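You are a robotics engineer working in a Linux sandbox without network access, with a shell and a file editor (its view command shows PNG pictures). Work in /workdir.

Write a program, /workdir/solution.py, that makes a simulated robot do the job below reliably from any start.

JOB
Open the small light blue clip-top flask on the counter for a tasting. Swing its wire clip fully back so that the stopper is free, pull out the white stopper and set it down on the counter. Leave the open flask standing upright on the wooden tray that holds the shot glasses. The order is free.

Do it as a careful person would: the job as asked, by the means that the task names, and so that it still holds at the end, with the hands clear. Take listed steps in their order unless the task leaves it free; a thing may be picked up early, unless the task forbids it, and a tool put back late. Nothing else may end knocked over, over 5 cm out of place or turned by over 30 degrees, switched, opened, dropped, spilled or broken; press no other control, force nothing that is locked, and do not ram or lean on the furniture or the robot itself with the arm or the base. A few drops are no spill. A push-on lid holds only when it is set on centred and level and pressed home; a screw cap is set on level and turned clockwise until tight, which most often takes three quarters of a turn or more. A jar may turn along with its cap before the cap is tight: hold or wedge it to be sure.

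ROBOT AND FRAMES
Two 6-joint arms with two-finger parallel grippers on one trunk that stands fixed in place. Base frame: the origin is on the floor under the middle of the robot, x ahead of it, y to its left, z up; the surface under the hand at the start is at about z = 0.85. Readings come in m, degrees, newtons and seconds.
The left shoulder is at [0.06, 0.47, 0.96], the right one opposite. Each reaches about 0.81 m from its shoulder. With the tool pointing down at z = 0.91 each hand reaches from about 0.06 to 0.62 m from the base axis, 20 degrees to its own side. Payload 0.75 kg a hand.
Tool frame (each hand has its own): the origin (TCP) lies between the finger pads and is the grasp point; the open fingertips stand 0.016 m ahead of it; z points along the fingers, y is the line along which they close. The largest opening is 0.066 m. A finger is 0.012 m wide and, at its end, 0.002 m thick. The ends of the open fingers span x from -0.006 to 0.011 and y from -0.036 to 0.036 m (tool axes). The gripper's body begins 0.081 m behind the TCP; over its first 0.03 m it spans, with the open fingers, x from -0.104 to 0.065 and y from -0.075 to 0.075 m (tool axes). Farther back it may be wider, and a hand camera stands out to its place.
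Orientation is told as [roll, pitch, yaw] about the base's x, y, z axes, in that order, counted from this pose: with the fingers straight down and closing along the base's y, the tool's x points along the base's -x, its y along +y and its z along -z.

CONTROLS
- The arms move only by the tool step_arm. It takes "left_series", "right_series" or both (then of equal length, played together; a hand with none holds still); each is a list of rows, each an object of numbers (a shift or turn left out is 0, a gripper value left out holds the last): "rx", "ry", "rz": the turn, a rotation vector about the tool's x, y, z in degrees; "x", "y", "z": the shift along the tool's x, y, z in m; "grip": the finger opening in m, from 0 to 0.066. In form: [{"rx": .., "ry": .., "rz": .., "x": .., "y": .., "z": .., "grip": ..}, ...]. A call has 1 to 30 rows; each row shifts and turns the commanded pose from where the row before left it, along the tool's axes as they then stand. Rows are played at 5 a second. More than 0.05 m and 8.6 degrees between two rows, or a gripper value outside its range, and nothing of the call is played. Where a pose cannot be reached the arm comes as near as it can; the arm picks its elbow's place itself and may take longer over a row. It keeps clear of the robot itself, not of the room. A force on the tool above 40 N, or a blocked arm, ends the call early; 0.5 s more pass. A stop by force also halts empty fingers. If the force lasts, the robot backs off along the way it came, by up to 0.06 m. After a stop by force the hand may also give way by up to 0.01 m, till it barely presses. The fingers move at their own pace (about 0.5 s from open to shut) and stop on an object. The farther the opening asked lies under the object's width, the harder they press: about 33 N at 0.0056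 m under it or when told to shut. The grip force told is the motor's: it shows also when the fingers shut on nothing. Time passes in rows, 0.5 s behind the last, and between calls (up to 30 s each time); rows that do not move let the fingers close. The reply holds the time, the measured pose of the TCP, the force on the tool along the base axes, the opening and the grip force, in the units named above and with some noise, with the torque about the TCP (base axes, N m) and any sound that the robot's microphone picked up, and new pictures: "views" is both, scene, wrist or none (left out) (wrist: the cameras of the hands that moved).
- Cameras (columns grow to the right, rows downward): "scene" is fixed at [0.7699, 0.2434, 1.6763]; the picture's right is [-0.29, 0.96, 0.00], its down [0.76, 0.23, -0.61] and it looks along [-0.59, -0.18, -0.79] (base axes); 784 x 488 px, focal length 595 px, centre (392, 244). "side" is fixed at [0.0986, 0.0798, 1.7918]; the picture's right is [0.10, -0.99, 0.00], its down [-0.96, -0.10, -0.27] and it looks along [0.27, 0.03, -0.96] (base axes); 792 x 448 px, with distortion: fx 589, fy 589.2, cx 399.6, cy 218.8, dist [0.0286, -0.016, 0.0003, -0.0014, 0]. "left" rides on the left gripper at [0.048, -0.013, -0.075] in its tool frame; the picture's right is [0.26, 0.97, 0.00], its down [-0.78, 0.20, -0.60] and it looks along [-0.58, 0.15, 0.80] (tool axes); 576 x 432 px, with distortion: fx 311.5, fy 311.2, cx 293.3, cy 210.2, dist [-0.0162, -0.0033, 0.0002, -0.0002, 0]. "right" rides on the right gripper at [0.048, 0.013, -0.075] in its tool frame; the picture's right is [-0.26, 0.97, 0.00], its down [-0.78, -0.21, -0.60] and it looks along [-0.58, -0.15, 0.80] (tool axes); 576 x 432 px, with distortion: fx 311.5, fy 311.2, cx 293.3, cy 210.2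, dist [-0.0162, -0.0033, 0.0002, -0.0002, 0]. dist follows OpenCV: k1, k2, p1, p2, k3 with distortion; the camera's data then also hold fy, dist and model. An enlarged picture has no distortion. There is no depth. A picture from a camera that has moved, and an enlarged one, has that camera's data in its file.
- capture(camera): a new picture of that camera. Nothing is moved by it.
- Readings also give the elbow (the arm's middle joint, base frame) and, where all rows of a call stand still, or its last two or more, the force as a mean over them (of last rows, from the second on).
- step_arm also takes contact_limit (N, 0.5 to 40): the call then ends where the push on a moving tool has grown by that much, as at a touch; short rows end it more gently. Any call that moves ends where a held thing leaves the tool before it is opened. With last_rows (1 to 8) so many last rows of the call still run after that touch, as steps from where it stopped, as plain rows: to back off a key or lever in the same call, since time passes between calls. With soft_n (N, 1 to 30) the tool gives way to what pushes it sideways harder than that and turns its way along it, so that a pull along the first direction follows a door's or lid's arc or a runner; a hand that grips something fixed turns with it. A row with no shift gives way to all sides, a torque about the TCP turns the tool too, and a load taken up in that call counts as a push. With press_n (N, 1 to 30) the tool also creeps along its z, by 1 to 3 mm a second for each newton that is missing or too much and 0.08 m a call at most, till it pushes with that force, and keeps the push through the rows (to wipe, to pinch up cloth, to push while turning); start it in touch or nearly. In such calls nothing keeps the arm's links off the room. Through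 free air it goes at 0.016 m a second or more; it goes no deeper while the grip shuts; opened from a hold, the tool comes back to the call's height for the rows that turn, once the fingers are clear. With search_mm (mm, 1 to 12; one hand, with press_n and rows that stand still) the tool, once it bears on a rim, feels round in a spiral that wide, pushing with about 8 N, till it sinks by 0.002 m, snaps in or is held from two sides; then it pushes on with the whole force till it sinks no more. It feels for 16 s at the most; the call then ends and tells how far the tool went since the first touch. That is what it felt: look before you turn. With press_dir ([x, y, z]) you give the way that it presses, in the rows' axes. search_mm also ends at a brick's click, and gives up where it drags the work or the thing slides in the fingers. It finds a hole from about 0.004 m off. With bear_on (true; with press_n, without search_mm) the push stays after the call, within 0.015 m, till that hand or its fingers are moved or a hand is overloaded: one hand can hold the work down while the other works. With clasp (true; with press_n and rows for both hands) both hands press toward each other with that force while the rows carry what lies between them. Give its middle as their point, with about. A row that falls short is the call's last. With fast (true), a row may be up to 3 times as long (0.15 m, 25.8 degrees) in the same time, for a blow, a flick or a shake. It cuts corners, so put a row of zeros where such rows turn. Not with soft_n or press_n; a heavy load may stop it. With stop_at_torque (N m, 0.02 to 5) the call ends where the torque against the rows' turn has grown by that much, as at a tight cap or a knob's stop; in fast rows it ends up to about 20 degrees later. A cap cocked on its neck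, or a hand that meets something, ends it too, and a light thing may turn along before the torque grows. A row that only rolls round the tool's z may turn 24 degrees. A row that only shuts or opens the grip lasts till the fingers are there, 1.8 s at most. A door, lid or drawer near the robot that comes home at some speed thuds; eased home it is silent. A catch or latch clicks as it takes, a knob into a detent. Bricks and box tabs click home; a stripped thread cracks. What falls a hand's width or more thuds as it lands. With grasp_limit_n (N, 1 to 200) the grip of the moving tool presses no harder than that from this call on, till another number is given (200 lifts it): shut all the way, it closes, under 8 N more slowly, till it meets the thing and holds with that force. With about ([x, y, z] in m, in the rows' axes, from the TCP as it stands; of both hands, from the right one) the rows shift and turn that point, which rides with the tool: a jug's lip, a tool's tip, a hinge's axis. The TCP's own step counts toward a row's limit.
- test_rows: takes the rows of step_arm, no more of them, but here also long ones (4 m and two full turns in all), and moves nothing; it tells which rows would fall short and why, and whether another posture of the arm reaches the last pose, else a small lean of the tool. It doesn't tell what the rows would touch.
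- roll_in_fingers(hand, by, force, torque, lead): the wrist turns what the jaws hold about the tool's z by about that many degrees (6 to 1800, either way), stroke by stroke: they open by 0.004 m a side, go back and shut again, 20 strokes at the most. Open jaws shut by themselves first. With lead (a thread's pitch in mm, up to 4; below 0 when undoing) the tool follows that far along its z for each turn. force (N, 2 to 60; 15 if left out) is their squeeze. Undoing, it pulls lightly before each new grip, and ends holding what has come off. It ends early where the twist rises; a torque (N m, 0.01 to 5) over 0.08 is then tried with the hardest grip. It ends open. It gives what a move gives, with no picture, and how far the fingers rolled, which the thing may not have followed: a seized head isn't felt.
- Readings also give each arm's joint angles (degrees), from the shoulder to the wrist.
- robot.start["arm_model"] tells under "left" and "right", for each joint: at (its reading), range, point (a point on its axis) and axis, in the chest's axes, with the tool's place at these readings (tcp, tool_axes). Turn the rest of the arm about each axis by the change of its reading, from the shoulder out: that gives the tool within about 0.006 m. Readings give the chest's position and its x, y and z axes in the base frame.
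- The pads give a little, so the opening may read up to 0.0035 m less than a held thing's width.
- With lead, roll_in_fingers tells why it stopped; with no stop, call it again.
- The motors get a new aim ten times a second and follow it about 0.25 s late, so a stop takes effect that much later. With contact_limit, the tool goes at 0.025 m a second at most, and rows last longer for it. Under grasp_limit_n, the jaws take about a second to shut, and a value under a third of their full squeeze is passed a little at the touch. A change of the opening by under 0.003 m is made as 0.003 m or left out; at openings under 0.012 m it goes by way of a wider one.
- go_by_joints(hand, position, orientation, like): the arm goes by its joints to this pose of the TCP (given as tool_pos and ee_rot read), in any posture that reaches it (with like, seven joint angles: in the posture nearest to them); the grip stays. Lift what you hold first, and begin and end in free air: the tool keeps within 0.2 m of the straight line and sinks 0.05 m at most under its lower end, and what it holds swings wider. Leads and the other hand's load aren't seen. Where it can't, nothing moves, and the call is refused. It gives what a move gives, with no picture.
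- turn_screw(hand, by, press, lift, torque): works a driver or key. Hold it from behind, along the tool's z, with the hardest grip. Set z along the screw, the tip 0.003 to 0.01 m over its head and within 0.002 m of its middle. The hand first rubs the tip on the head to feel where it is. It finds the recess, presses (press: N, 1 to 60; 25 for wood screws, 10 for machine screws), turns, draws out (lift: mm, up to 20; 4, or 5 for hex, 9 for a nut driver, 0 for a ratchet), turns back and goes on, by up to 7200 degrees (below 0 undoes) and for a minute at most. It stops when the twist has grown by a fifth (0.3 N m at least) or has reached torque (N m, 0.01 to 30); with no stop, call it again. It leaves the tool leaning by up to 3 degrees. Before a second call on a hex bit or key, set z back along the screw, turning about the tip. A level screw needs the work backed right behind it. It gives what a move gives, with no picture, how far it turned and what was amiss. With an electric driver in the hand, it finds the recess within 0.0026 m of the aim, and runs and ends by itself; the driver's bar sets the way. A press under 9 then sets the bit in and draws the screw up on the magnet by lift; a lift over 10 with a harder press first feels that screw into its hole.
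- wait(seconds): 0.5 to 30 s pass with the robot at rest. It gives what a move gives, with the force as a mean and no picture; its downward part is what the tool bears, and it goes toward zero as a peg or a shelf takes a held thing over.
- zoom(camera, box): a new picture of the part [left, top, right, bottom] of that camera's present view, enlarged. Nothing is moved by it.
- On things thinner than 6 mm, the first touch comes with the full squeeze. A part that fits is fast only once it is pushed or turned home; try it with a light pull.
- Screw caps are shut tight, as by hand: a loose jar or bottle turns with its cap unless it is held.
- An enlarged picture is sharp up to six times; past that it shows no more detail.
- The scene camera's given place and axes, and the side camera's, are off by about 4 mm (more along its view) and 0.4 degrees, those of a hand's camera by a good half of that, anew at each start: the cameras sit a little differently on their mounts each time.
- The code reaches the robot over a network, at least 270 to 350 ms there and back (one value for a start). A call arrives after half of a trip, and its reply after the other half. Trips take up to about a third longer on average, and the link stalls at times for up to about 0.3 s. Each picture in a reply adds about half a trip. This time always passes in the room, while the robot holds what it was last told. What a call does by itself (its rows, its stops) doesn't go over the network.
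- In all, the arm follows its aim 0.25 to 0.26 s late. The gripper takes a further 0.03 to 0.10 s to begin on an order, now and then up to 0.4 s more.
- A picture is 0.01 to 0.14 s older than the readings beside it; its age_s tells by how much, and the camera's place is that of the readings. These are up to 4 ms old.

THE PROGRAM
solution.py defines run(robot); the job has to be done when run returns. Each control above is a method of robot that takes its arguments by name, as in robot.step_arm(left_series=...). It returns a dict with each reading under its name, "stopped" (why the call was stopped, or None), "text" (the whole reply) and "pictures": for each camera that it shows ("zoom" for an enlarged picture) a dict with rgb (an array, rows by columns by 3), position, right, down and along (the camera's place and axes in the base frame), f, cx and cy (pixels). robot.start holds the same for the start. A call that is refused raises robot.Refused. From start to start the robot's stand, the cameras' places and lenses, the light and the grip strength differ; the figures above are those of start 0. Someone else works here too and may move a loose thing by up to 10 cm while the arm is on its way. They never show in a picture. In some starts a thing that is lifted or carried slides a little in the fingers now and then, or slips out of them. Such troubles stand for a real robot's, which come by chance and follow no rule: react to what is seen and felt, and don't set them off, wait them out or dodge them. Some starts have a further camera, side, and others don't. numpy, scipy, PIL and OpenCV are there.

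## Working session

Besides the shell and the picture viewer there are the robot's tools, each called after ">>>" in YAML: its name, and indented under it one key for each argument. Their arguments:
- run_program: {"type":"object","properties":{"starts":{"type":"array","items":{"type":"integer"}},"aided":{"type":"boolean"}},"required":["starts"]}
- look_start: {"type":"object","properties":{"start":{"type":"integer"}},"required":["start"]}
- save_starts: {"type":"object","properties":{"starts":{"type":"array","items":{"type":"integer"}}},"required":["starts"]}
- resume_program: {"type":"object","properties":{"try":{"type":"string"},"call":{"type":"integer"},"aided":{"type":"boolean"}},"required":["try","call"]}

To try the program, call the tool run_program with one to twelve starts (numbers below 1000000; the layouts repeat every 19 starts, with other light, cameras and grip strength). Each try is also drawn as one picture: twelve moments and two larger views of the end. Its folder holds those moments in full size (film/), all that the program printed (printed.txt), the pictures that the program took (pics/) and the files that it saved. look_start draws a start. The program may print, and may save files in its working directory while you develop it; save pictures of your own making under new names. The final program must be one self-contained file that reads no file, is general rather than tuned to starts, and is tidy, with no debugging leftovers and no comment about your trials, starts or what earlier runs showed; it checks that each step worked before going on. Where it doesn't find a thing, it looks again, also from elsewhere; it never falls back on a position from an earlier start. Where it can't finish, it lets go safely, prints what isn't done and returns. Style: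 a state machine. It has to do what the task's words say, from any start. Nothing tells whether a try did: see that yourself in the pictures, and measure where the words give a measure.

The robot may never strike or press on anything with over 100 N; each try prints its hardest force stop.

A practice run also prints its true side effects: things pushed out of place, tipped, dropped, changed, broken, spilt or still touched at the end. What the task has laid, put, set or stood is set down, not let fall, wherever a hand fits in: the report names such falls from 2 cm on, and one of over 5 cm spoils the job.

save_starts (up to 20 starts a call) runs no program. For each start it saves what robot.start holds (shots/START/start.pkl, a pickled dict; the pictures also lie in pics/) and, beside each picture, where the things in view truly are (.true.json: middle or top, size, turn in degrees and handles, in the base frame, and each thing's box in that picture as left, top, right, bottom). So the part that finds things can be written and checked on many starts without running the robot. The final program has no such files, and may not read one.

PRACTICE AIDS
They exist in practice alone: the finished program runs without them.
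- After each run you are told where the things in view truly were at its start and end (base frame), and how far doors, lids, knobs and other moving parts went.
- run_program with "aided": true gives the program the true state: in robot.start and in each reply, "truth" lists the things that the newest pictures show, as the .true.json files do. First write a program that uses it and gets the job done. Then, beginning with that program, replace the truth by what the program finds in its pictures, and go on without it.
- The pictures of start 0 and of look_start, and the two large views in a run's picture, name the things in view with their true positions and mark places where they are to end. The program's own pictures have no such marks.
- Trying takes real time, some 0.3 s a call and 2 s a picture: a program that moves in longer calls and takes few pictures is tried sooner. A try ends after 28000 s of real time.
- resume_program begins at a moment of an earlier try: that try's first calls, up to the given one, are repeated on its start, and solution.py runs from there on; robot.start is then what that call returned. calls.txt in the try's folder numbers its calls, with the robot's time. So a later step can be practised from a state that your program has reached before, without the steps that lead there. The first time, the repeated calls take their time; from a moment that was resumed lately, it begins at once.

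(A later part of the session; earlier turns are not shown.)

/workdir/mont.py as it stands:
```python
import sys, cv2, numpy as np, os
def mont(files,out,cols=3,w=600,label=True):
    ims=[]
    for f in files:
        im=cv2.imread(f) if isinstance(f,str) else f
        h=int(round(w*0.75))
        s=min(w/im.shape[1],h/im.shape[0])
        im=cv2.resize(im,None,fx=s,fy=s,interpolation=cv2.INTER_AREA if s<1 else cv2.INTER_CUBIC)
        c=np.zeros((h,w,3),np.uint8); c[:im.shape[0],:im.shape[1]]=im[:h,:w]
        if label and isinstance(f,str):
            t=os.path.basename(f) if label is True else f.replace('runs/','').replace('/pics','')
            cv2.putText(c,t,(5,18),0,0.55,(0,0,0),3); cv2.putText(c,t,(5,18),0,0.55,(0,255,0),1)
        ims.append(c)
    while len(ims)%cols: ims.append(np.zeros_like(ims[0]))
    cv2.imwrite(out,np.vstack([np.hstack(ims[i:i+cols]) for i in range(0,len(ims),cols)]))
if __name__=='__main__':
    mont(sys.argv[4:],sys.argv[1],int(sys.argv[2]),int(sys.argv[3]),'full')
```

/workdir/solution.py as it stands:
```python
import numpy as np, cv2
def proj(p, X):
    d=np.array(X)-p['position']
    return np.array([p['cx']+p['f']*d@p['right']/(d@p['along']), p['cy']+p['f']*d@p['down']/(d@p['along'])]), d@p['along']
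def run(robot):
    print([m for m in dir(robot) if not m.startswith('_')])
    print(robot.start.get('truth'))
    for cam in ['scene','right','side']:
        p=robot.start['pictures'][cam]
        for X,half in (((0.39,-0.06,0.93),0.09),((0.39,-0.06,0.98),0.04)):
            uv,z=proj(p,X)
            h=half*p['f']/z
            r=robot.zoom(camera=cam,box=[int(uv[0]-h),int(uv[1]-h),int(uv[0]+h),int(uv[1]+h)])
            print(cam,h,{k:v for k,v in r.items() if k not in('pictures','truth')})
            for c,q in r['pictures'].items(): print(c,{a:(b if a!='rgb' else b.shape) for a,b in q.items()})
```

View /workdir/tmp/m.png

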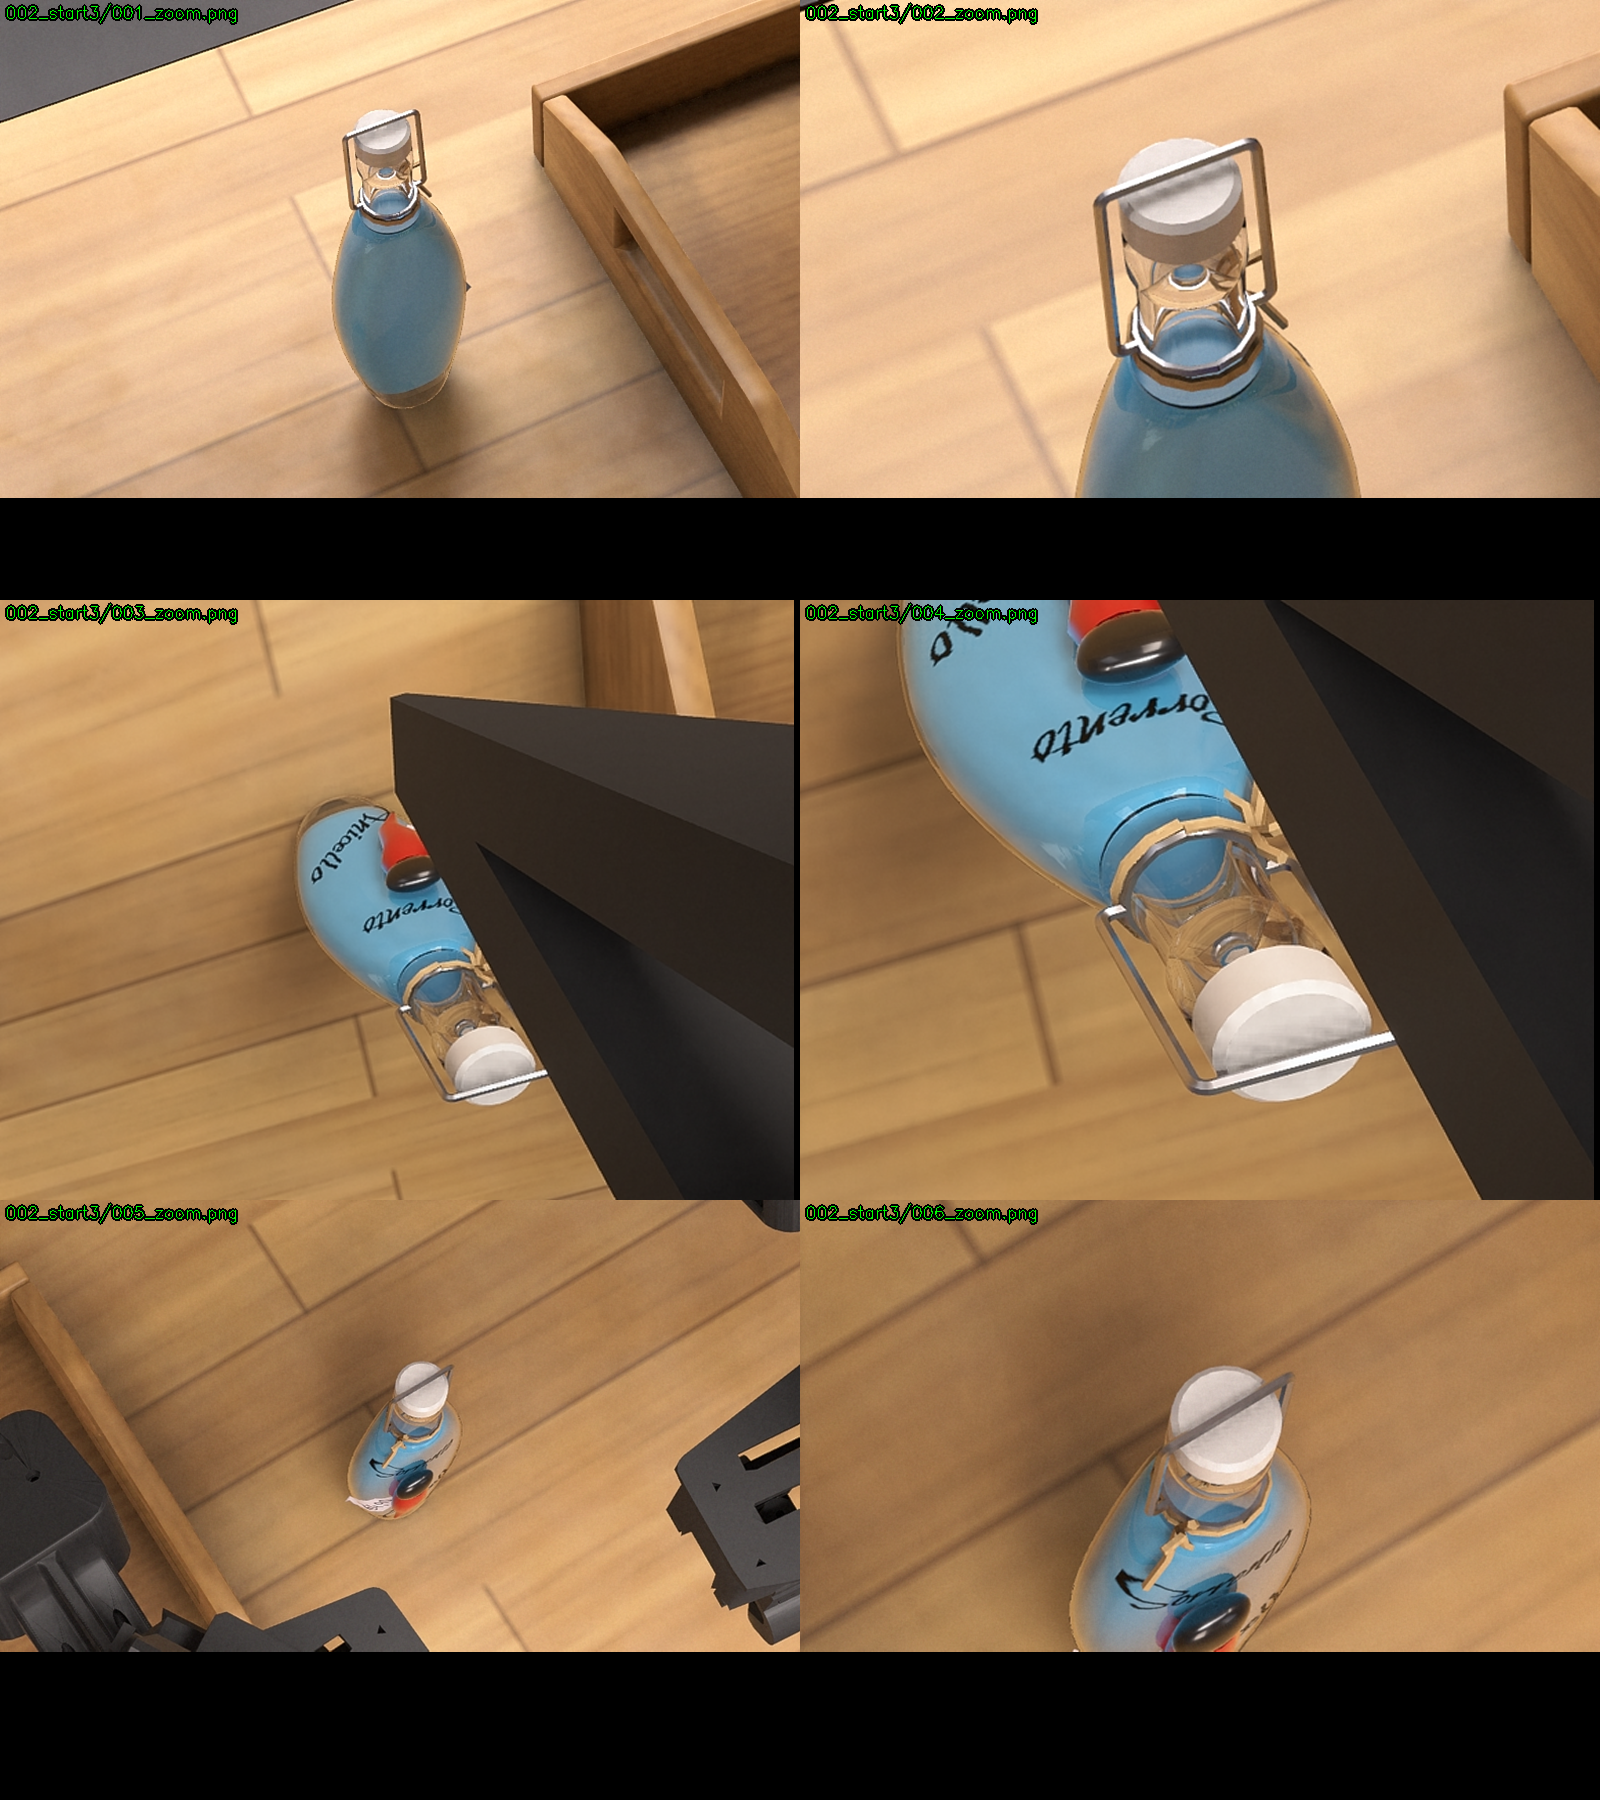

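```bash
cd /workdir; cat > t1.py <<'EOF'
import json,pickle,numpy as np
def proj(p, X):
    d=np.array(X)-p['position']
    return np.array([p['cx']+p['f']*d@p['right']/(d@p['along']), p['cy']+p['f']*d@p['down']/(d@p['along'])]), d@p['along']
for s in range(20):
    d=pickle.load(open(f'shots/{s}/start.pkl','rb'))
    out=[]
    for c in ['scene','side','right','left']:
        o='%s: --'%c
        for t in json.load(open(f'shots/{s}/pics/000_{c}.true.json'))['things']:
            if t['name']=='bottle stopper' and 'box' in t:
                b=t['box']; uv,z=proj(d['pictures'][c],t['centre'])
                e=np.array([(b[0]+b[2])/2,(b[1]+b[3])/2])-uv
                o='%s: %s mm'%(c,np.round(e/d['pictures'][c]['f']*z*1000,1))
        out.append(o.ljust(26))
    p=d['pictures']['right']; 
    T=np.array(d['arm_model']['right']['tool_axes'])
    print(s,*out, np.round(T@(p['position']-d['right_tool_pos']),3), np.round(T@p['along'],2),p['cx'])
EOF
python3 t1.py
```

```text
0 scene: [-4.7  2.2] mm      side: [ 1.8 -2.9] mm       right: [-15.7  -6.2] mm    left: --                   [ 0.047  0.013 -0.075] [-0.58 -0.15  0.8 ] 293.3
1 scene: [17.5 -3.3] mm      side: [3.1 2.5] mm         right: [-3.4 20.6] mm      left: --                   [ 0.047  0.013 -0.075] [-0.58 -0.15  0.8 ] 293.3
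2 scene: [ -5.3 -12.3] mm    side: [ 1.6 -7.1] mm       right: --                  left: --                   [ 0.047  0.013 -0.075] [-0.58 -0.15  0.8 ] 293.3
3 scene: [-2.4 -0.8] mm      side: [3.3 2.7] mm         right: [7.2 8.7] mm        left: --                   [ 0.047  0.013 -0.075] [-0.58 -0.15  0.8 ] 293.3
4 scene: [-4. -2.] mm        side: [ 4.5 -1.1] mm       right: [ 17.2 -12.9] mm    left: --                   [ 0.047  0.013 -0.075] [-0.58 -0.15  0.8 ] 293.3
5 scene: [ 2.3 -9. ] mm      side: [ 2.8 -4.7] mm       right: --                  left: [-3.7 12.1] mm       [ 0.047  0.013 -0.074] [-0.58 -0.15  0.8 ] 293.3
6 scene: [4.3 4.1] mm        side: [-2.4 -2.3] mm       right: --                  left: --                   [ 0.047  0.013 -0.075] [-0.58 -0.15  0.8 ] 293.3
7 scene: [ 0.5 -1.4] mm      side: [ 1.4 -1.3] mm       right: [9.1 3.9] mm        left: --                   [ 0.047  0.013 -0.075] [-0.58 -0.15  0.8 ] 293.3
8 scene: [3.8 1.2] mm        side: [ 4.5 -5. ] mm       right: [-5.   2.6] mm      left: --                   [ 0.047  0.013 -0.075] [-0.58 -0.15  0.8 ] 293.3
9 scene: [ 4.4 -2.1] mm      side: [-2.4 -2.6] mm       right: [ 4.8 -8.7] mm      left: [26.5 13.5] mm       [ 0.047  0.013 -0.075] [-0.58 -0.15  0.8 ] 293.3
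10 scene: [ 7.1 -0.8] mm      side: [0.1 1.2] mm         right: --                  left: --                   [ 0.047  0.013 -0.075] [-0.58 -0.15  0.8 ] 293.3
11 scene: [0.9 4.7] mm        side: [ 0.5 -0.3] mm       right: --                  left: --                   [ 0.047  0.013 -0.075] [-0.58 -0.15  0.8 ] 293.3
12 scene: [-2.3  2.1] mm      side: [-0.9 -4. ] mm       right: --                  left: --                   [ 0.047  0.013 -0.075] [-0.58 -0.15  0.8 ] 293.3
13 scene: [-3.5 -4.5] mm      side: [1.3 2.3] mm         right: --                  left: --                   [ 0.047  0.013 -0.075] [-0.58 -0.15  0.8 ] 293.3
14 scene: [-0.  -0.1] mm      side: [ 2.4 -1.5] mm       right: [5.  5.9] mm        left: --                   [ 0.047  0.013 -0.075] [-0.58 -0.15  0.8 ] 293.3
15 scene: [ 1.6 -5.8] mm      side: [0.3 0.2] mm         right: --                  left: [ 3.5 -1. ] mm       [ 0.047  0.013 -0.074] [-0.58 -0.15  0.8 ] 293.3
16 scene: [ 4.4 -2. ] mm      side: [0.1 1.4] mm         right: --                  left: --                   [ 0.047  0.013 -0.075] [-0.58 -0.15  0.8 ] 293.3
17 scene: [ 3.8 -1.2] mm      side: [0.6 6.6] mm         right: --                  left: [-9.1  5.5] mm       [ 0.047  0.013 -0.074] [-0.58 -0.15  0.8 ] 293.3
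18 scene: [-8.2 -2.2] mm      side: [ 3.  -2.3] mm       right: [3.4 1.1] mm        left: --                   [ 0.047  0.013 -0.075] [-0.58 -0.15  0.8 ] 293.3
19 scene: [ 2.  -1.3] mm      side: [-2.  -3.2] mm       right: --                  left: --                   [ 0.047  0.013 -0.075] [-0.58 -0.15  0.8 ] 293.3
```

View /workdir/runs/002_start3/film.png

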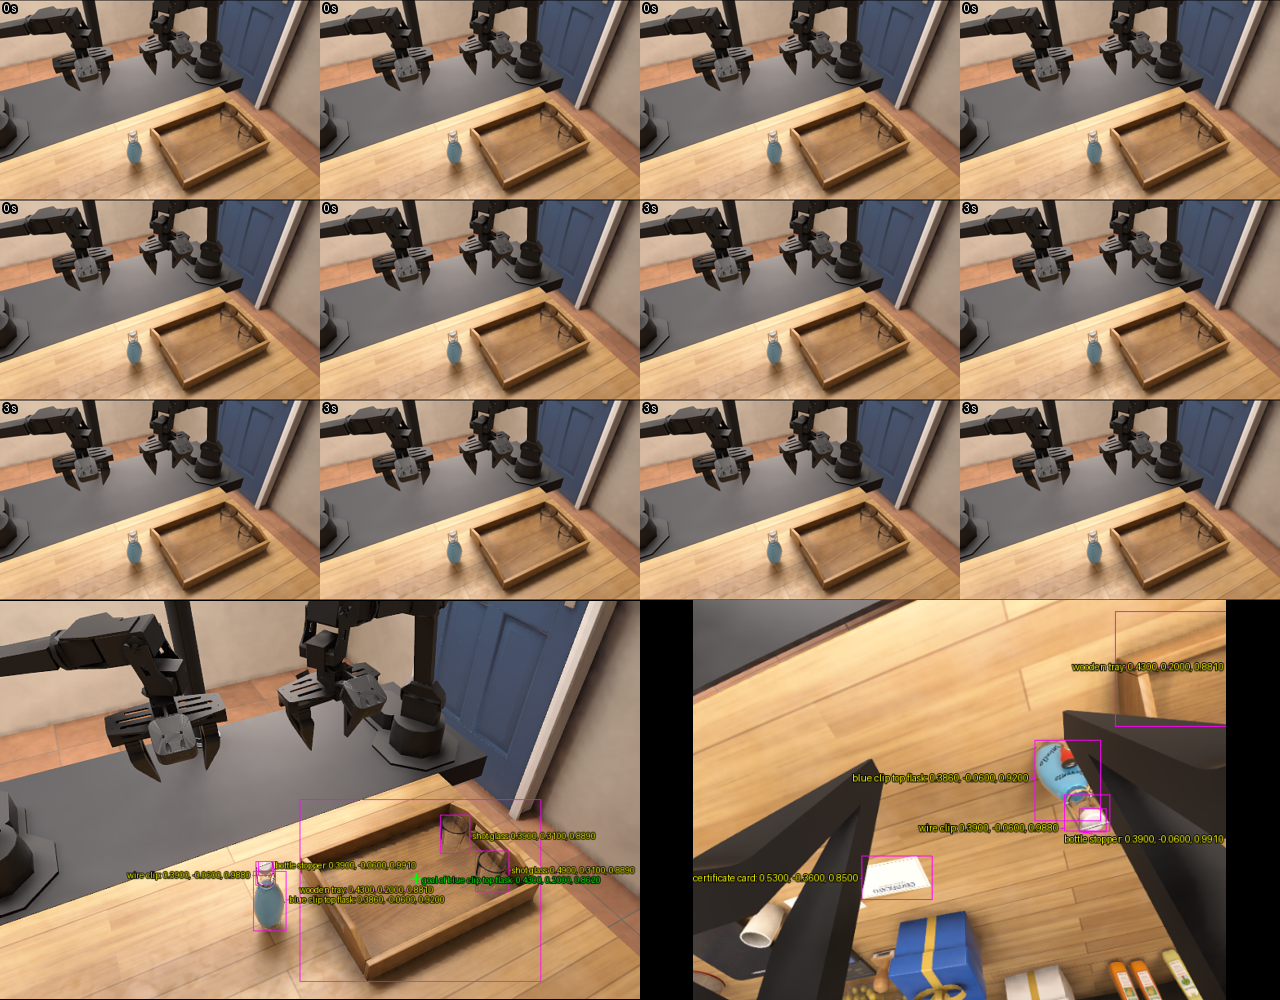

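```bash
cd /workdir; cat > t2.py <<'EOF'
import json,pickle,numpy as np, itertools
from scipy.spatial.transform import Rotation as Rot
from scipy.optimize import least_squares
np.set_printoptions(suppress=True,linewidth=200)
def corners(t):
    R=Rot.from_euler('z',t['yaw'],degrees=True).as_matrix()
    return np.array(t['centre'])+np.array(list(itertools.product([-.5,.5],repeat=3)))*t['size']@R.T
for s in range(20):
    d=pickle.load(open(f'shots/{s}/start.pkl','rb'))
    for c in ['right','left']:
        p=d['pictures'][c]; tcp=np.array(d[c+'_tool_pos'])
        th=[t for t in json.load(open(f'shots/{s}/pics/000_{c}.true.json'))['things'] if 'box' in t and ('size' in t or 'corners' in t)]
        if len(th)<3: continue
        def res(x):
            R=Rot.from_rotvec(x[:3]).as_matrix(); pos=tcp+x[3:]+R@(p['position']-tcp); A=R@np.array([p['right'],p['down'],p['along']]).T
            r=[]
            for t in th:
                X=(( np.array(t['corners']) if 'corners' in t else corners(t))-pos)@A; n=X[:,:2]/X[:,2:]; r2=(n**2).sum(1,keepdims=True)
                n=n*(1+p['dist'][0]*r2+p['dist'][1]*r2**2); uv=n*[p['f'],p['fy']]+[p['cx'],p['cy']]
                r+=list(np.r_[uv.min(0),uv.max(0)]-t['box'])
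            return np.array(r)
        o=least_squares(res,np.zeros(6),loss='soft_l1',x_scale=0.01)
        print(s,c,len(th),np.round(np.degrees(o.x[:3]),1),np.round(o.x[3:]*1000,1),np.round(np.abs(o.fun).max(),1),np.round(np.median(np.abs(o.fun)),1))
EOF
python3 t2.py
```

```text
0 right 4 [ 26.4 -42.    6.2] [-229.4 -121.3 -121.5] 78.6 4.2
0 left 3 [  5.2 -23.   30.1] [  17.6 -138.5 -110.5] 47.5 1.3
1 right 3 [15.9  8.5 -9.2] [-203.4  -36.1  161.8] 36.0 2.8
2 left 3 [14.6 -8.8 24.4] [  54.3 -151.   -93.7] 34.7 1.7
3 right 4 [ 32.4 -32.    3.2] [-217.2 -148.3 -140.6] 72.7 4.0
3 left 3 [-11.2  12.3  -0.5] [57.9 77.1 69.2] 45.4 8.7
4 right 3 [ 20.1  -0.4 -17.6] [-285.8  -55.9  138.6] 69.5 3.4
5 right 4 [ -4.4 -15.   -5.5] [-106.6   37.8  -68.2] 68.5 4.0
5 left 4 [-2.1  0.2 -1.1] [-18.4  19.1   3.1] 33.6 4.9
6 right 4 [2.2 0.  4. ] [-34.9 -15.8  30.4] 78.3 3.3
6 left 4 [-17.9  17.9  -5.8] [ 93.5 100.   87.2] 56.1 9.8
7 right 3 [ 15.9  -1.5 -16.8] [-350.1  -18.8  163.9] 99.4 2.0
8 right 3 [ 11.    2.7 -13.7] [-165.8   -1.8  166.6] 42.9 2.4
9 right 3 [ 18.   -1.5 -18.2] [-309.7  -23.1  152.1] 60.3 3.4
9 left 4 [-3.8 -1.2 -7.8] [-33.6  28.9  10. ] 40.6 4.4
10 right 3 [ -9.3 -29.9  -7.8] [-108.3   79.1 -139. ] 53.0 3.3
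11 right 3 [-0.2  0.2 -0.1] [-5.9 -5.1 -0.6] 243.7 13.7
12 right 3 [0.1 0.2 0. ] [-10.4   1.8   3.7] 245.2 17.6
13 right 4 [ -0.7 -13.7  -4.6] [-126.2    8.5  -10.1] 68.3 2.3
13 left 3 [10.1 -0.1 10.6] [  15.7 -110.9  -19.5] 35.7 3.0
14 right 3 [ 16.9   3.7 -13.4] [-206.3  -41.8  150.8] 47.8 4.1
14 left 3 [12.5 -3.4 13.7] [  11.6 -121.8  -53.1] 42.4 2.5
15 right 3 [18.7 11.1  3.6] [ -26.6 -105.5  159.1] 85.0 1.3
15 left 4 [-4.2 -2.2 -2.7] [-22.4  29.   10. ] 49.2 7.3
16 right 3 [ 0.1  0.4 -0.4] [-12.8 -21.1  26.9] 247.4 16.1
16 left 4 [-3.9 14.8 -4.1] [32.6 36.  68.1] 82.0 10.3
17 left 4 [-3.2 -1.  -2.4] [-17.7  29.9   8.3] 54.7 6.1
18 right 3 [ 14.6   0.7 -15.6] [-229.9  -16.1  163.3] 54.5 3.2
18 left 3 [21.6 -5.1 24.2] [  69.2 -152.4 -116.5] 43.6 1.9
19 right 3 [-5.5 -1.7  1.7] [-25.8  -8.3  -9.1] 81.1 0.7
```

```bash
cd /workdir; cat > lib0.py <<'EOF'
import numpy as np, cv2, pickle, time
from scipy.spatial.transform import Rotation as Rot
np.set_printoptions(suppress=True,linewidth=200,precision=4)
R0=np.diag([-1.,1.,-1.])
UP=np.array([0,0,1.])
def aim(heading,dip,roll=0):
    return Rot.from_euler('ZYZ',[heading,dip-90,-roll],degrees=True).as_matrix()@R0
def rpy(R): return Rot.from_matrix(R@R0).as_euler('xyz',degrees=True)
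def rv(R): return Rot.from_matrix(R).as_rotvec(degrees=True)
def turn(v): return Rot.from_rotvec(v,degrees=True).as_matrix()
def proj(p, X):
    d=np.array(X)-p['position']
    return np.array([p['cx']+p['f']*d@p['right']/(d@p['along']), p['cy']+p['f']*d@p['down']/(d@p['along'])]), d@p['along']
class Kin:
    def __init__(s,start,side):
        m=start['arm_model'][side]; c=np.array(start['chest position'])
        s.at=np.array(m['at']); s.range=np.array(m['range']); s.pt=np.array(m['point'])+c; s.ax=np.array(m['axis'])
        s.tcp=np.array(m['tcp'])+c; s.R=Rot.from_matrix(np.array(m['tool_axes']).T).as_matrix()
    def fk(s,q):
        R=np.eye(3); t=np.zeros(3); pts=[]; axs=[]
        for Rj,p,a in zip(turn(s.ax*(np.array(q)-s.at)[:,None]),s.pt,s.ax):
            pts.append(R@p+t); axs.append(R@a)
            t=t+R@(p-Rj@p); R=R@Rj
        p=R@s.tcp+t; axs=np.array(axs)
        return p,R@s.R,np.hstack([np.cross(axs,p-np.array(pts)),axs]).T,np.array(pts)
    def ik(s,p,R,q):
        q=np.array(q,float); W=np.array([1,1,1,.2,.2,.2])
        for i in range(80):
            p1,R1,J,_=s.fk(q); e=np.r_[p-p1,np.radians(rv(R@R1.T))]*W; J=J*W[:,None]
            if np.linalg.norm(e)<1e-4: break
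            dq=np.degrees(J.T@np.linalg.solve(J@J.T+np.eye(6)*(1e-5+0.1*e@e),e))
            q=np.clip(q+dq*min(1,20/np.abs(dq).max()),*s.range.T)
        return q,np.linalg.norm(e)
class Arm:
    def __init__(s,robot,side):
        s.robot=robot; s.side=side; s.read(robot.start); s.cp,s.cR=s.p.copy(),s.R.copy()
        if 'arm_model' in robot.start: s.kin=Kin(robot.start,side)
    def read(s,r):
        h=s.side; s.last=r
        s.p=np.array(r[h+'_tool_pos']); s.R=Rot.from_euler('xyz',r[h+'_ee_rot'],degrees=True).as_matrix()@R0
        s.q=np.array(r[h+'_joint angles']); s.F=np.array(r[h+'_contact_force']); s.w=r[h+'_gripper_width']; s.g=r[h+'_grasp_force']; s.T=np.array(r[h+'_torque'])
    def rows(s,p,R,speed=0.1,n=None):
        d=p-s.cp; w=rv(s.cR.T@R)
        n=n or max(1,int(np.ceil(max(np.linalg.norm(d)/(speed*0.2),np.linalg.norm(w)/7))))
        rows=[]
        for i in range(n):
            Ri=s.cR@turn(w*i/n)
            rows.append(dict(zip(['x','y','z','rx','ry','rz'],map(float,np.r_[Ri.T@d/n,w/n]))))
        return rows
    def move(s,p=None,R=None,speed=0.1,grip=None,still=0,tag='',n=None,**kw):
        p=s.cp if p is None else np.array(p,float); R=s.cR if R is None else R
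        rows=s.rows(p,R,speed,n)+[{'x':0.} for _ in range(still)]
        if grip is not None: rows[0]['grip']=grip
        for i in range(0,len(rows),30):
            r=s.robot.step_arm(**{s.side+'_series':rows[i:i+30]},**kw)
            if r['stopped']: break
        s.cp,s.cR=p,R; s.read(r); s.show(tag)
        if r['stopped']: print('   STOP',r['stopped']); s.cp,s.cR=s.p.copy(),s.R.copy()
        return r
    def show(s,tag=''):
        print('%s %s t=%.1f p=%s e=%s %s F=%s w=%.4f g=%.0f q=%s'%(s.side[0],tag,s.last['t'],s.p,np.round((s.p-s.cp)*1000,1),np.round(rv(s.R@s.cR.T),1),s.F,s.w,s.g,np.round(s.q[[0,1,3,4,5,6]])))
def zoom_at(robot,cam,pic,X,half):
    uv,z=proj(pic,X); h=half*pic['f']/z
    return robot.zoom(camera=cam,box=[int(uv[0]-h),int(uv[1]-h),int(uv[0]+h),int(uv[1]+h)])
def thing(r,name):
    for t in r.get('truth',[]):
        if t['name']==name: return t
EOF
cat > e1.py <<'EOF'
def run(robot):
    L,Rt=Arm(robot,'left'),Arm(robot,'right')
    B=np.array(thing(robot.start,'wire clip')['pivot']); B[2]=0.85
    r=L.move([0.33,0.22,1.12],aim(-35,50),tag='away'); print(r['text']); print(list(r))
    for i in range(2): L.move(still=2,tag='still')
    print(L.last['text'])
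    for d in (0.002,0.002,0.002,0.002,-0.002,-0.002,-0.002,-0.002): L.move(L.cp+[0,0,d],tag='dz')
    for d in (0.002,0.002,0.002,0.002,-0.002,-0.002,-0.002,-0.002): L.move(L.cp+[0,d,0],tag='dy')
    Rg=aim(90,20); G=B+[0,0,0.09]
    Rt.move(G-Rg[:,2]*0.14+[0,0,0.08],Rg,tag='pre',views='both')
    Rt.move(G-Rg[:,2]*0.14,Rg,tag='pre',views='both')
    Rt.move(G-Rg[:,2]*0.09,Rg,tag='pre',views='both')
    Rt.move(G-Rg[:,2]*0.06,Rg,tag='pre',views='both')
    robot.capture(camera='side')
    print(robot.test_rows(right_series=[{'z':0.5}])['text'])
    Rt.move(G-Rg[:,2]*0.14,Rg,tag='pre')
    r=robot.go_by_joints(hand='right',position=[float(B[0]-0.06),float(B[1]),0.97],orientation=list(map(float,rpy(aim(0,40)))))
    print(r['text']); Rt.read(r); Rt.cp=np.array([B[0]-0.06,B[1],0.97]); Rt.cR=aim(0,40); Rt.show('joints')
    Rt.move(still=1,views='both')
EOF
sed -i 's/Rt.move(G-Rg\[:,2\]\*0.14,Rg,tag=.pre.)$/Rt.move(G-Rg[:,2]*0.14+[-0.08,0,0.03],Rg,tag="pre")/' e1.py
cat lib0.py e1.py > solution.py; python3 -c "
from lib0 import *
d=pickle.load(open('shots/3/start.pkl','rb'))
k=Kin(d,'right'); print(aim(90,20)); 
q=k.at; p0,Ra,_,_=k.fk(q)
Rg=aim(90,20); G=np.array([.39,-.06,.94]); p1=G-Rg[:,2]*0.14+[0,0,0.08]
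for a in np.linspace(0,1,6):
    q,e=k.ik(p0+(p1-p0)*a,Ra@turn(rv(Ra.T@Rg)*a),q); print(q.round(),e)
"
```

```text
[[-0.     -1.      0.    ]
 [-0.342   0.      0.9397]
 [-0.9397  0.     -0.342 ]]
[ 60.   8.   0.  70.  -0. 102.  59.] 0.0
[56. -2.  0. 86. -1. 81. 40.] 3.03613979160553e-07
[ 48. -10.   0. 100.   7.  61.  15.] 2.919360866911556e-06
[ 37. -13.   0. 111.  31.  47. -26.] 2.3141319699980924e-07
[ 25.  -9.   0. 115.  62.  52. -75.] 2.4322221881964715e-05
[  15.    2.    0.  112.   77.   68. -109.] 6.4115426194721e-08
```

>>> run_program:
  starts: [3]
  aided: true

```text
start 3: the program ran to its end; ended at 40 s after 28 calls; force stops 0; side effects: flask blue tipped; picture: runs/003_start3/film.png
truly, at the start (base frame, m): wire clip middle [0.39, -0.06, 0.988], turned to 0.0 degrees (shut 0.0, open 85.0); blue clip top flask middle [0.386, -0.06, 0.92], turned -90.0 degrees; wooden tray middle [0.43, 0.2, 0.881], turned -90.0 degrees; bottle stopper middle [0.39, -0.06, 0.991], turned -90.0 degrees; shot glass middle [0.39, 0.31, 0.889], turned -90.0 degrees; shot glass middle [0.49, 0.31, 0.889], turned -90.0 degrees; certificate card middle [0.53, -0.36, 0.85], its own corners [[0.499, -0.293, 0.85], [0.485, -0.419, 0.85], [0.561, -0.427, 0.85], [0.574, -0.301, 0.85]], 100% lying open
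truly, at the end (base frame, m): wire clip middle [0.346, 0.046, 0.917], turned to 0.0 degrees (shut 0.0, open 85.0); blue clip top flask middle [0.362, -0.012, 0.886], turned -166.0 degrees; wooden tray middle [0.43, 0.2, 0.881], turned -90.0 degrees; bottle stopper middle [0.345, 0.049, 0.919], turned -166.0 degrees; shot glass middle [0.39, 0.31, 0.889], turned -90.0 degrees; shot glass middle [0.49, 0.31, 0.889], turned -90.0 degrees; certificate card middle [0.53, -0.36, 0.85], its own corners [[0.499, -0.293, 0.85], [0.485, -0.419, 0.85], [0.561, -0.427, 0.85], [0.574, -0.301, 0.85]], 100% lying open
truly, parts that move: wire clip turns from 0 (shut) to 85 (open) degrees: 0 at the start, 0 to 0 on the way, 0 at the end
] w=0.0659 g=0 q=[ 46. -23. 110.  -8.  54.  13.]
l dy t=18.7 p=[0.3309 0.2264 1.1177] e=[ 0.9  0.4 -2.3] [0.1 0.5 0.1] F=[ 7.7 -6.5  5.6] w=0.0659 g=0 q=[ 46. -23. 110.  -8.  54.  13.]
l dy t=19.8 p=[0.3297 0.2252 1.1178] e=[-0.3  1.2 -2.2] [0.2 0.5 0.2] F=[ 3.7 -2.6  2. ] w=0.0659 g=0 q=[ 46. -23. 110.  -9.  54.  14.]
l dy t=20.8 p=[0.3291 0.2243 1.1179] e=[-0.9  2.3 -2.1] [0.1 0.4 0.2] F=[-0.8  3.1 -2.8] w=0.0659 g=0 q=[ 46. -23. 110.  -9.  54.  14.]
l dy t=21.8 p=[0.3287 0.2239 1.1182] e=[-1.3  3.9 -1.8] [0.1 0.4 0.2] F=[-4.3  6.  -5.5] w=0.0659 g=0 q=[ 46. -23. 110.  -9.  54.  14.]
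r pre t=25.9 p=[ 0.386  -0.1923  1.0692] e=[-4.  -0.7  1.3] [-0.1  0.  -0. ] F=[-12.3  -1.8  -1.9] w=0.0659 g=0 q=[  16.    1.  113.   77.   68. -108.]
r pre t=28.1 p=[ 0.39   -0.1907  0.9953] e=[0.  0.9 7.4] [ 0.5 -0.8  0.3] F=[2.5 0.1 6.6] w=0.0659 g=0 q=[  15.    9.  119.   83.   66. -125.]
r pre t=29.9 p=[ 0.3872 -0.1467  0.9744] e=[-2.8 -2.1  3.6] [0.2 0.1 0.2] F=[-11.8  -6.3   3. ] w=0.0659 g=0 q=[  22.   14.  117.   88.   61. -126.]
r pre t=31.4 p=[ 0.3875 -0.1179  0.9638] e=[-2.5 -1.5  3.3] [0.2 0.  0.2] F=[-11.7  -7.3   2.8] w=0.0659 g=0 q=[  27.   16.  115.   92.   58. -127.]
right hand would fall short: row 1 (row 1: joint 2 at its end (1 is at the shoulder); short by 0.16 m and 0.0 degrees; no clear posture reaches the last pose from here)
r pre t=34.9 p=[ 0.3126 -0.1887  1.0137] e=[ 2.6  2.9 -4.2] [0.1 0.3 0. ] F=[11.9  7.8 -3.9] w=0.0659 g=0 q=[  20.   -5.  133.   85.   62. -122.]
t: 38.4
left_tool_pos: [0.3285, 0.2236, 1.1183]
left_ee_rot: [-0.2, -39.6, -34.7]
left_contact_force: [-3.4, 5.4, -5.6]
left_torque: [0.23, 0.29, 0.06]
left_gripper_width: 0.0659
left_grasp_force: 0.0
left_joint angles: [46.6, -22.7, 0.0, 110.4, -9.1, 53.7, 14.5]
left_elbow: [0.0182, 0.5139, 1.2599]
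right_tool_pos: [0.3298, -0.0637, 0.9642]
right_ee_rot: [-0.9, -49.6, 0.7]
right_contact_force: [-3.7, -15.4, -1.2]
right_torque: [0.13, -0.06, 0.29]
right_gripper_width: 0.0659
right_grasp_force: 0.0
right_joint angles: [73.9, 19.0, 0.0, 96.7, 124.1, -62.1, -79.6]
right_elbow: [0.1032, -0.3218, 1.2239]
chest position: [-0.0, 0.0002, 0.96]
chest axes: [[1.0, 0.0, 0.0], [0.0, 1.0, 0.0], [0.0, 0.0, 1.0]]
r joints t=38.4 p=[ 0.3298 -0.0637  0.9642] e=[-0.2 -3.7 -5.8] [-0.6  0.4  0. ] F=[ -3.7 -15.4  -1.2] w=0.0659 g=0 q=[ 74.  19.  97. 124. -62. -80.]
r  t=39.6 p=[ 0.3298 -0.0638  0.9642] e=[-0.2 -3.8 -5.8] [-0.6  0.5  0. ] F=[ -3.4 -15.4  -1.6] w=0.0659 g=0 q=[ 74.  19.  97. 124. -62. -80.]
```

```bash
cd /workdir; grep -E '^(l|r) |^\[' runs/003_start3/printed.txt | head -22; grep -i mean runs/003_start3/printed.txt; ls runs/003_start3/pics/*.png; python3 mont.py tmp/m.png 4 450 $(ls runs/003_start3/pics/*.png | grep -v 000_)
```

```text
l away t=2.3 p=[0.331  0.2184 1.1176] e=[ 1.  -1.6 -2.4] [0.3 0.7 0.4] F=[  7.8 -10.5   7.9] w=0.0659 g=0 q=[ 47. -22. 109.  -9.  54.  15.]
['stopped', 'text', 't', 'left_tool_pos', 'left_ee_rot', 'left_contact_force', 'left_torque', 'left_gripper_width', 'left_grasp_force', 'left_joint angles', 'left_elbow', 'right_tool_pos', 'right_ee_rot', 'right_contact_force', 'right_torque', 'right_gripper_width', 'right_grasp_force', 'right_joint angles', 'right_elbow', "left joints allow a turn about the tool's z of", 'chest position', 'chest axes', 'truth', 'pictures']
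l still t=3.8 p=[0.3316 0.2198 1.1171] e=[ 1.6 -0.2 -2.9] [0.3 0.5 0.1] F=[  9.  -10.5   8.2] w=0.0659 g=0 q=[ 47. -22. 110.  -9.  54.  15.]
l still t=5.2 p=[0.3316 0.2198 1.1171] e=[ 1.6 -0.2 -2.9] [0.3 0.5 0.1] F=[  8.2 -10.3   8.3] w=0.0659 g=0 q=[ 47. -22. 110.  -9.  54.  15.]
l dz t=6.2 p=[0.3315 0.2198 1.1172] e=[ 1.5 -0.2 -4.8] [0.3 0.5 0.1] F=[ 6.3 -7.7 -0.1] w=0.0659 g=0 q=[ 47. -22. 110.  -9.  54.  15.]
l dz t=7.3 p=[0.3313 0.2201 1.1169] e=[ 1.3  0.1 -7.1] [0.4 0.7 0.1] F=[ 3.6 -4.8 -3.3] w=0.0659 g=0 q=[ 47. -22. 110.  -9.  54.  15.]
l dz t=8.3 p=[0.3309 0.2205 1.1166] e=[ 0.9  0.5 -9.4] [0.6 0.9 0.1] F=[ -0.7  -1.2 -10.3] w=0.0659 g=0 q=[ 47. -22. 110.  -9.  54.  14.]
l dz t=9.4 p=[0.3305 0.2209 1.1184] e=[ 0.5  0.9 -9.6] [0.6 0.9 0.1] F=[  0.6  -1.9 -10. ] w=0.0659 g=0 q=[ 47. -22. 109.  -9.  55.  14.]
l dz t=10.4 p=[0.3305 0.2209 1.1185] e=[ 0.5  0.9 -7.5] [0.6 0.9 0.1] F=[ 0.2  0.  -7.9] w=0.0659 g=0 q=[ 47. -22. 109.  -9.  55.  14.]
l dz t=11.4 p=[0.3307 0.2207 1.1187] e=[ 0.7  0.7 -5.3] [0.6 0.8 0.1] F=[ 4.8 -3.2  0.7] w=0.0659 g=0 q=[ 47. -22. 109.  -9.  54.  14.]
l dz t=12.5 p=[0.3315 0.2197 1.1195] e=[ 1.5 -0.3 -2.5] [0.2 0.6 0.1] F=[ 9.2 -8.6  6.8] w=0.0659 g=0 q=[ 47. -22. 109.  -9.  54.  15.]
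l dz t=13.5 p=[0.3312 0.2196 1.1175] e=[ 1.2 -0.4 -2.5] [0.3 0.6 0.1] F=[  8.6 -10.4   8.5] w=0.0659 g=0 q=[ 47. -22. 110.  -9.  54.  15.]
l dy t=14.6 p=[0.3311 0.2204 1.1167] e=[ 1.1 -1.6 -3.3] [0.3 0.6 0.1] F=[  7.6 -10.4   8.4] w=0.0659 g=0 q=[ 47. -22. 110.  -9.  54.  15.]
l dy t=15.6 p=[0.3315 0.2219 1.1173] e=[ 1.5 -2.1 -2.7] [0.3 0.5 0.1] F=[  8.1 -10.9   7.8] w=0.0659 g=0 q=[ 46. -22. 110.  -9.  54.  14.]
l dy t=16.6 p=[0.3312 0.2243 1.1172] e=[ 1.2 -1.7 -2.8] [0.3 0.5 0.1] F=[  8.  -10.8   8.8] w=0.0659 g=0 q=[ 46. -22. 110.  -8.  54.  14.]
l dy t=17.7 p=[0.3309 0.2265 1.1178] e=[ 0.9 -1.5 -2.2] [0.2 0.5 0.2] F=[  6.9 -10.5   8.7] w=0.0659 g=0 q=[ 46. -23. 110.  -8.  54.  13.]
l dy t=18.7 p=[0.3309 0.2264 1.1177] e=[ 0.9  0.4 -2.3] [0.1 0.5 0.1] F=[ 7.7 -6.5  5.6] w=0.0659 g=0 q=[ 46. -23. 110.  -8.  54.  13.]
l dy t=19.8 p=[0.3297 0.2252 1.1178] e=[-0.3  1.2 -2.2] [0.2 0.5 0.2] F=[ 3.7 -2.6  2. ] w=0.0659 g=0 q=[ 46. -23. 110.  -9.  54.  14.]
l dy t=20.8 p=[0.3291 0.2243 1.1179] e=[-0.9  2.3 -2.1] [0.1 0.4 0.2] F=[-0.8  3.1 -2.8] w=0.0659 g=0 q=[ 46. -23. 110.  -9.  54.  14.]
l dy t=21.8 p=[0.3287 0.2239 1.1182] e=[-1.3  3.9 -1.8] [0.1 0.4 0.2] F=[-4.3  6.  -5.5] w=0.0659 g=0 q=[ 46. -23. 110.  -9.  54.  14.]
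r pre t=25.9 p=[ 0.386  -0.1923  1.0692] e=[-4.  -0.7  1.3] [-0.1  0.  -0. ] F=[-12.3  -1.8  -1.9] w=0.0659 g=0 q=[  16.    1.  113.   77.   68. -108.]
r pre t=28.1 p=[ 0.39   -0.1907  0.9953] e=[0.  0.9 7.4] [ 0.5 -0.8  0.3] F=[2.5 0.1 6.6] w=0.0659 g=0 q=[  15.    9.  119.   83.   66. -125.]
left_mean force: [8.8, -9.99, 8.17]
right_mean force: [-1.73, -2.4, -2.21]
runs/003_start3/pics/000_left.png
runs/003_start3/pics/000_right.png
runs/003_start3/pics/000_scene.png
runs/003_start3/pics/000_side.png
runs/003_start3/pics/024_right.png
runs/003_start3/pics/024_scene.png
runs/003_start3/pics/025_right.png
runs/003_start3/pics/025_scene.png
runs/003_start3/pics/026_right.png
runs/003_start3/pics/026_scene.png
runs/003_start3/pics/027_right.png
runs/003_start3/pics/027_scene.png
runs/003_start3/pics/028_side.png
runs/003_start3/pics/033_right.png
runs/003_start3/pics/033_scene.png
```

View /workdir/tmp/m.png

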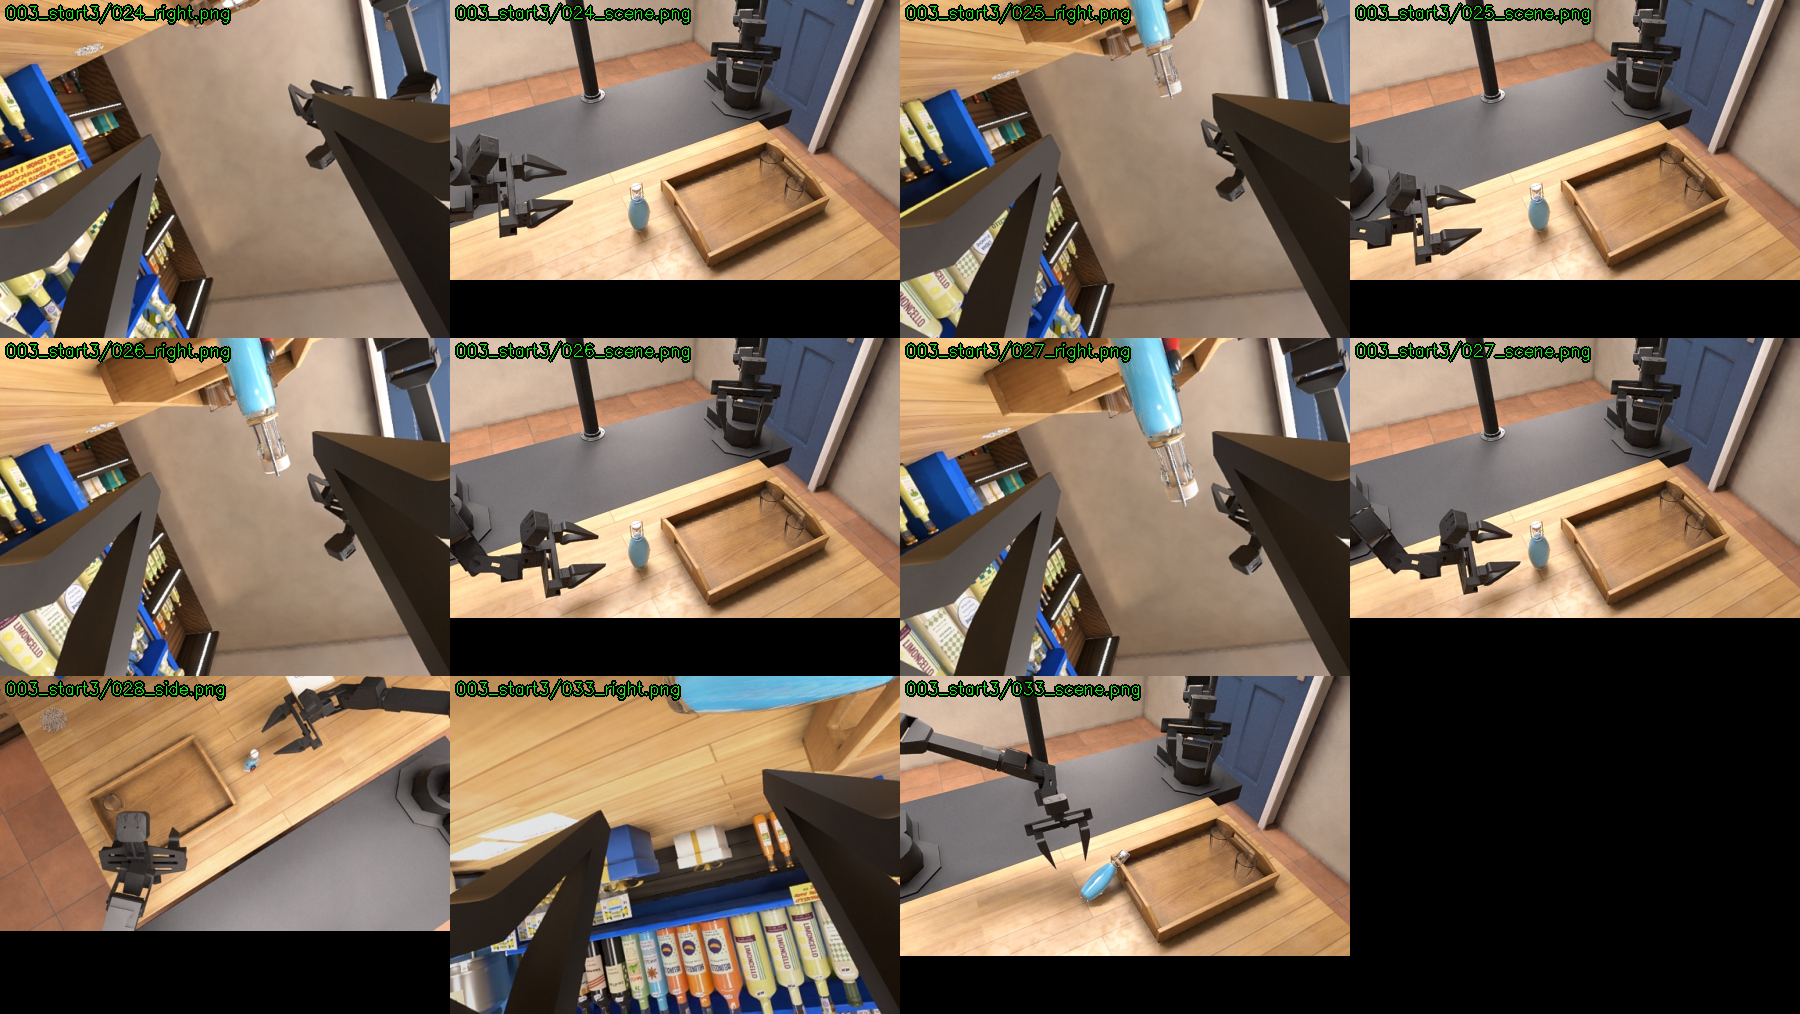

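```bash
cd /workdir; cat > e2.py <<'EOF'
def run(robot):
    L,Rt=Arm(robot,'left'),Arm(robot,'right')
    rng=np.random.default_rng(0); log=[]
    def both(tl,tr,still=0):
        n=max(len(L.rows(*tl)),len(Rt.rows(*tr)))
        a=L.rows(*tl,n=n)+[{'x':0}]*still; b=Rt.rows(*tr,n=n)+[{'x':0}]*still
        for i in range(0,len(a),30): r=robot.step_arm(left_series=a[i:i+30],right_series=b[i:i+30])
        for A,t in ((L,tl),(Rt,tr)):
            A.cp,A.cR=t; A.read(r); log.append((A.side,A.cp,A.cR,A.p,A.R,A.q,A.F,A.T,r['stopped']))
    for k in range(6):
        cl=(np.array([rng.uniform(.38,.6),rng.uniform(.15,.3),rng.uniform(1.05,1.12)]),aim(rng.uniform(-50,-10),rng.uniform(40,60)))
        cr=(np.array([rng.uniform(.38,.5),rng.uniform(-.25,-.05),rng.uniform(1.1,1.14)]),aim(rng.uniform(70,90),rng.uniform(15,30)))
        both(cl,cr); both(cl,cr,1)
        for i in range(12):
            s=rng.choice([0.004,0.012])
            both(*[(c[0]+rng.normal(size=3)*s,turn(rng.normal(size=3)*s*200)@c[1]) for c in (cl,cr)],still=2)
    pickle.dump((log,robot.start['arm_model'],robot.start['chest position']),open('log.pkl','wb'))
EOF
cat lib0.py e2.py > solution.py
```

```text
(no output)
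```

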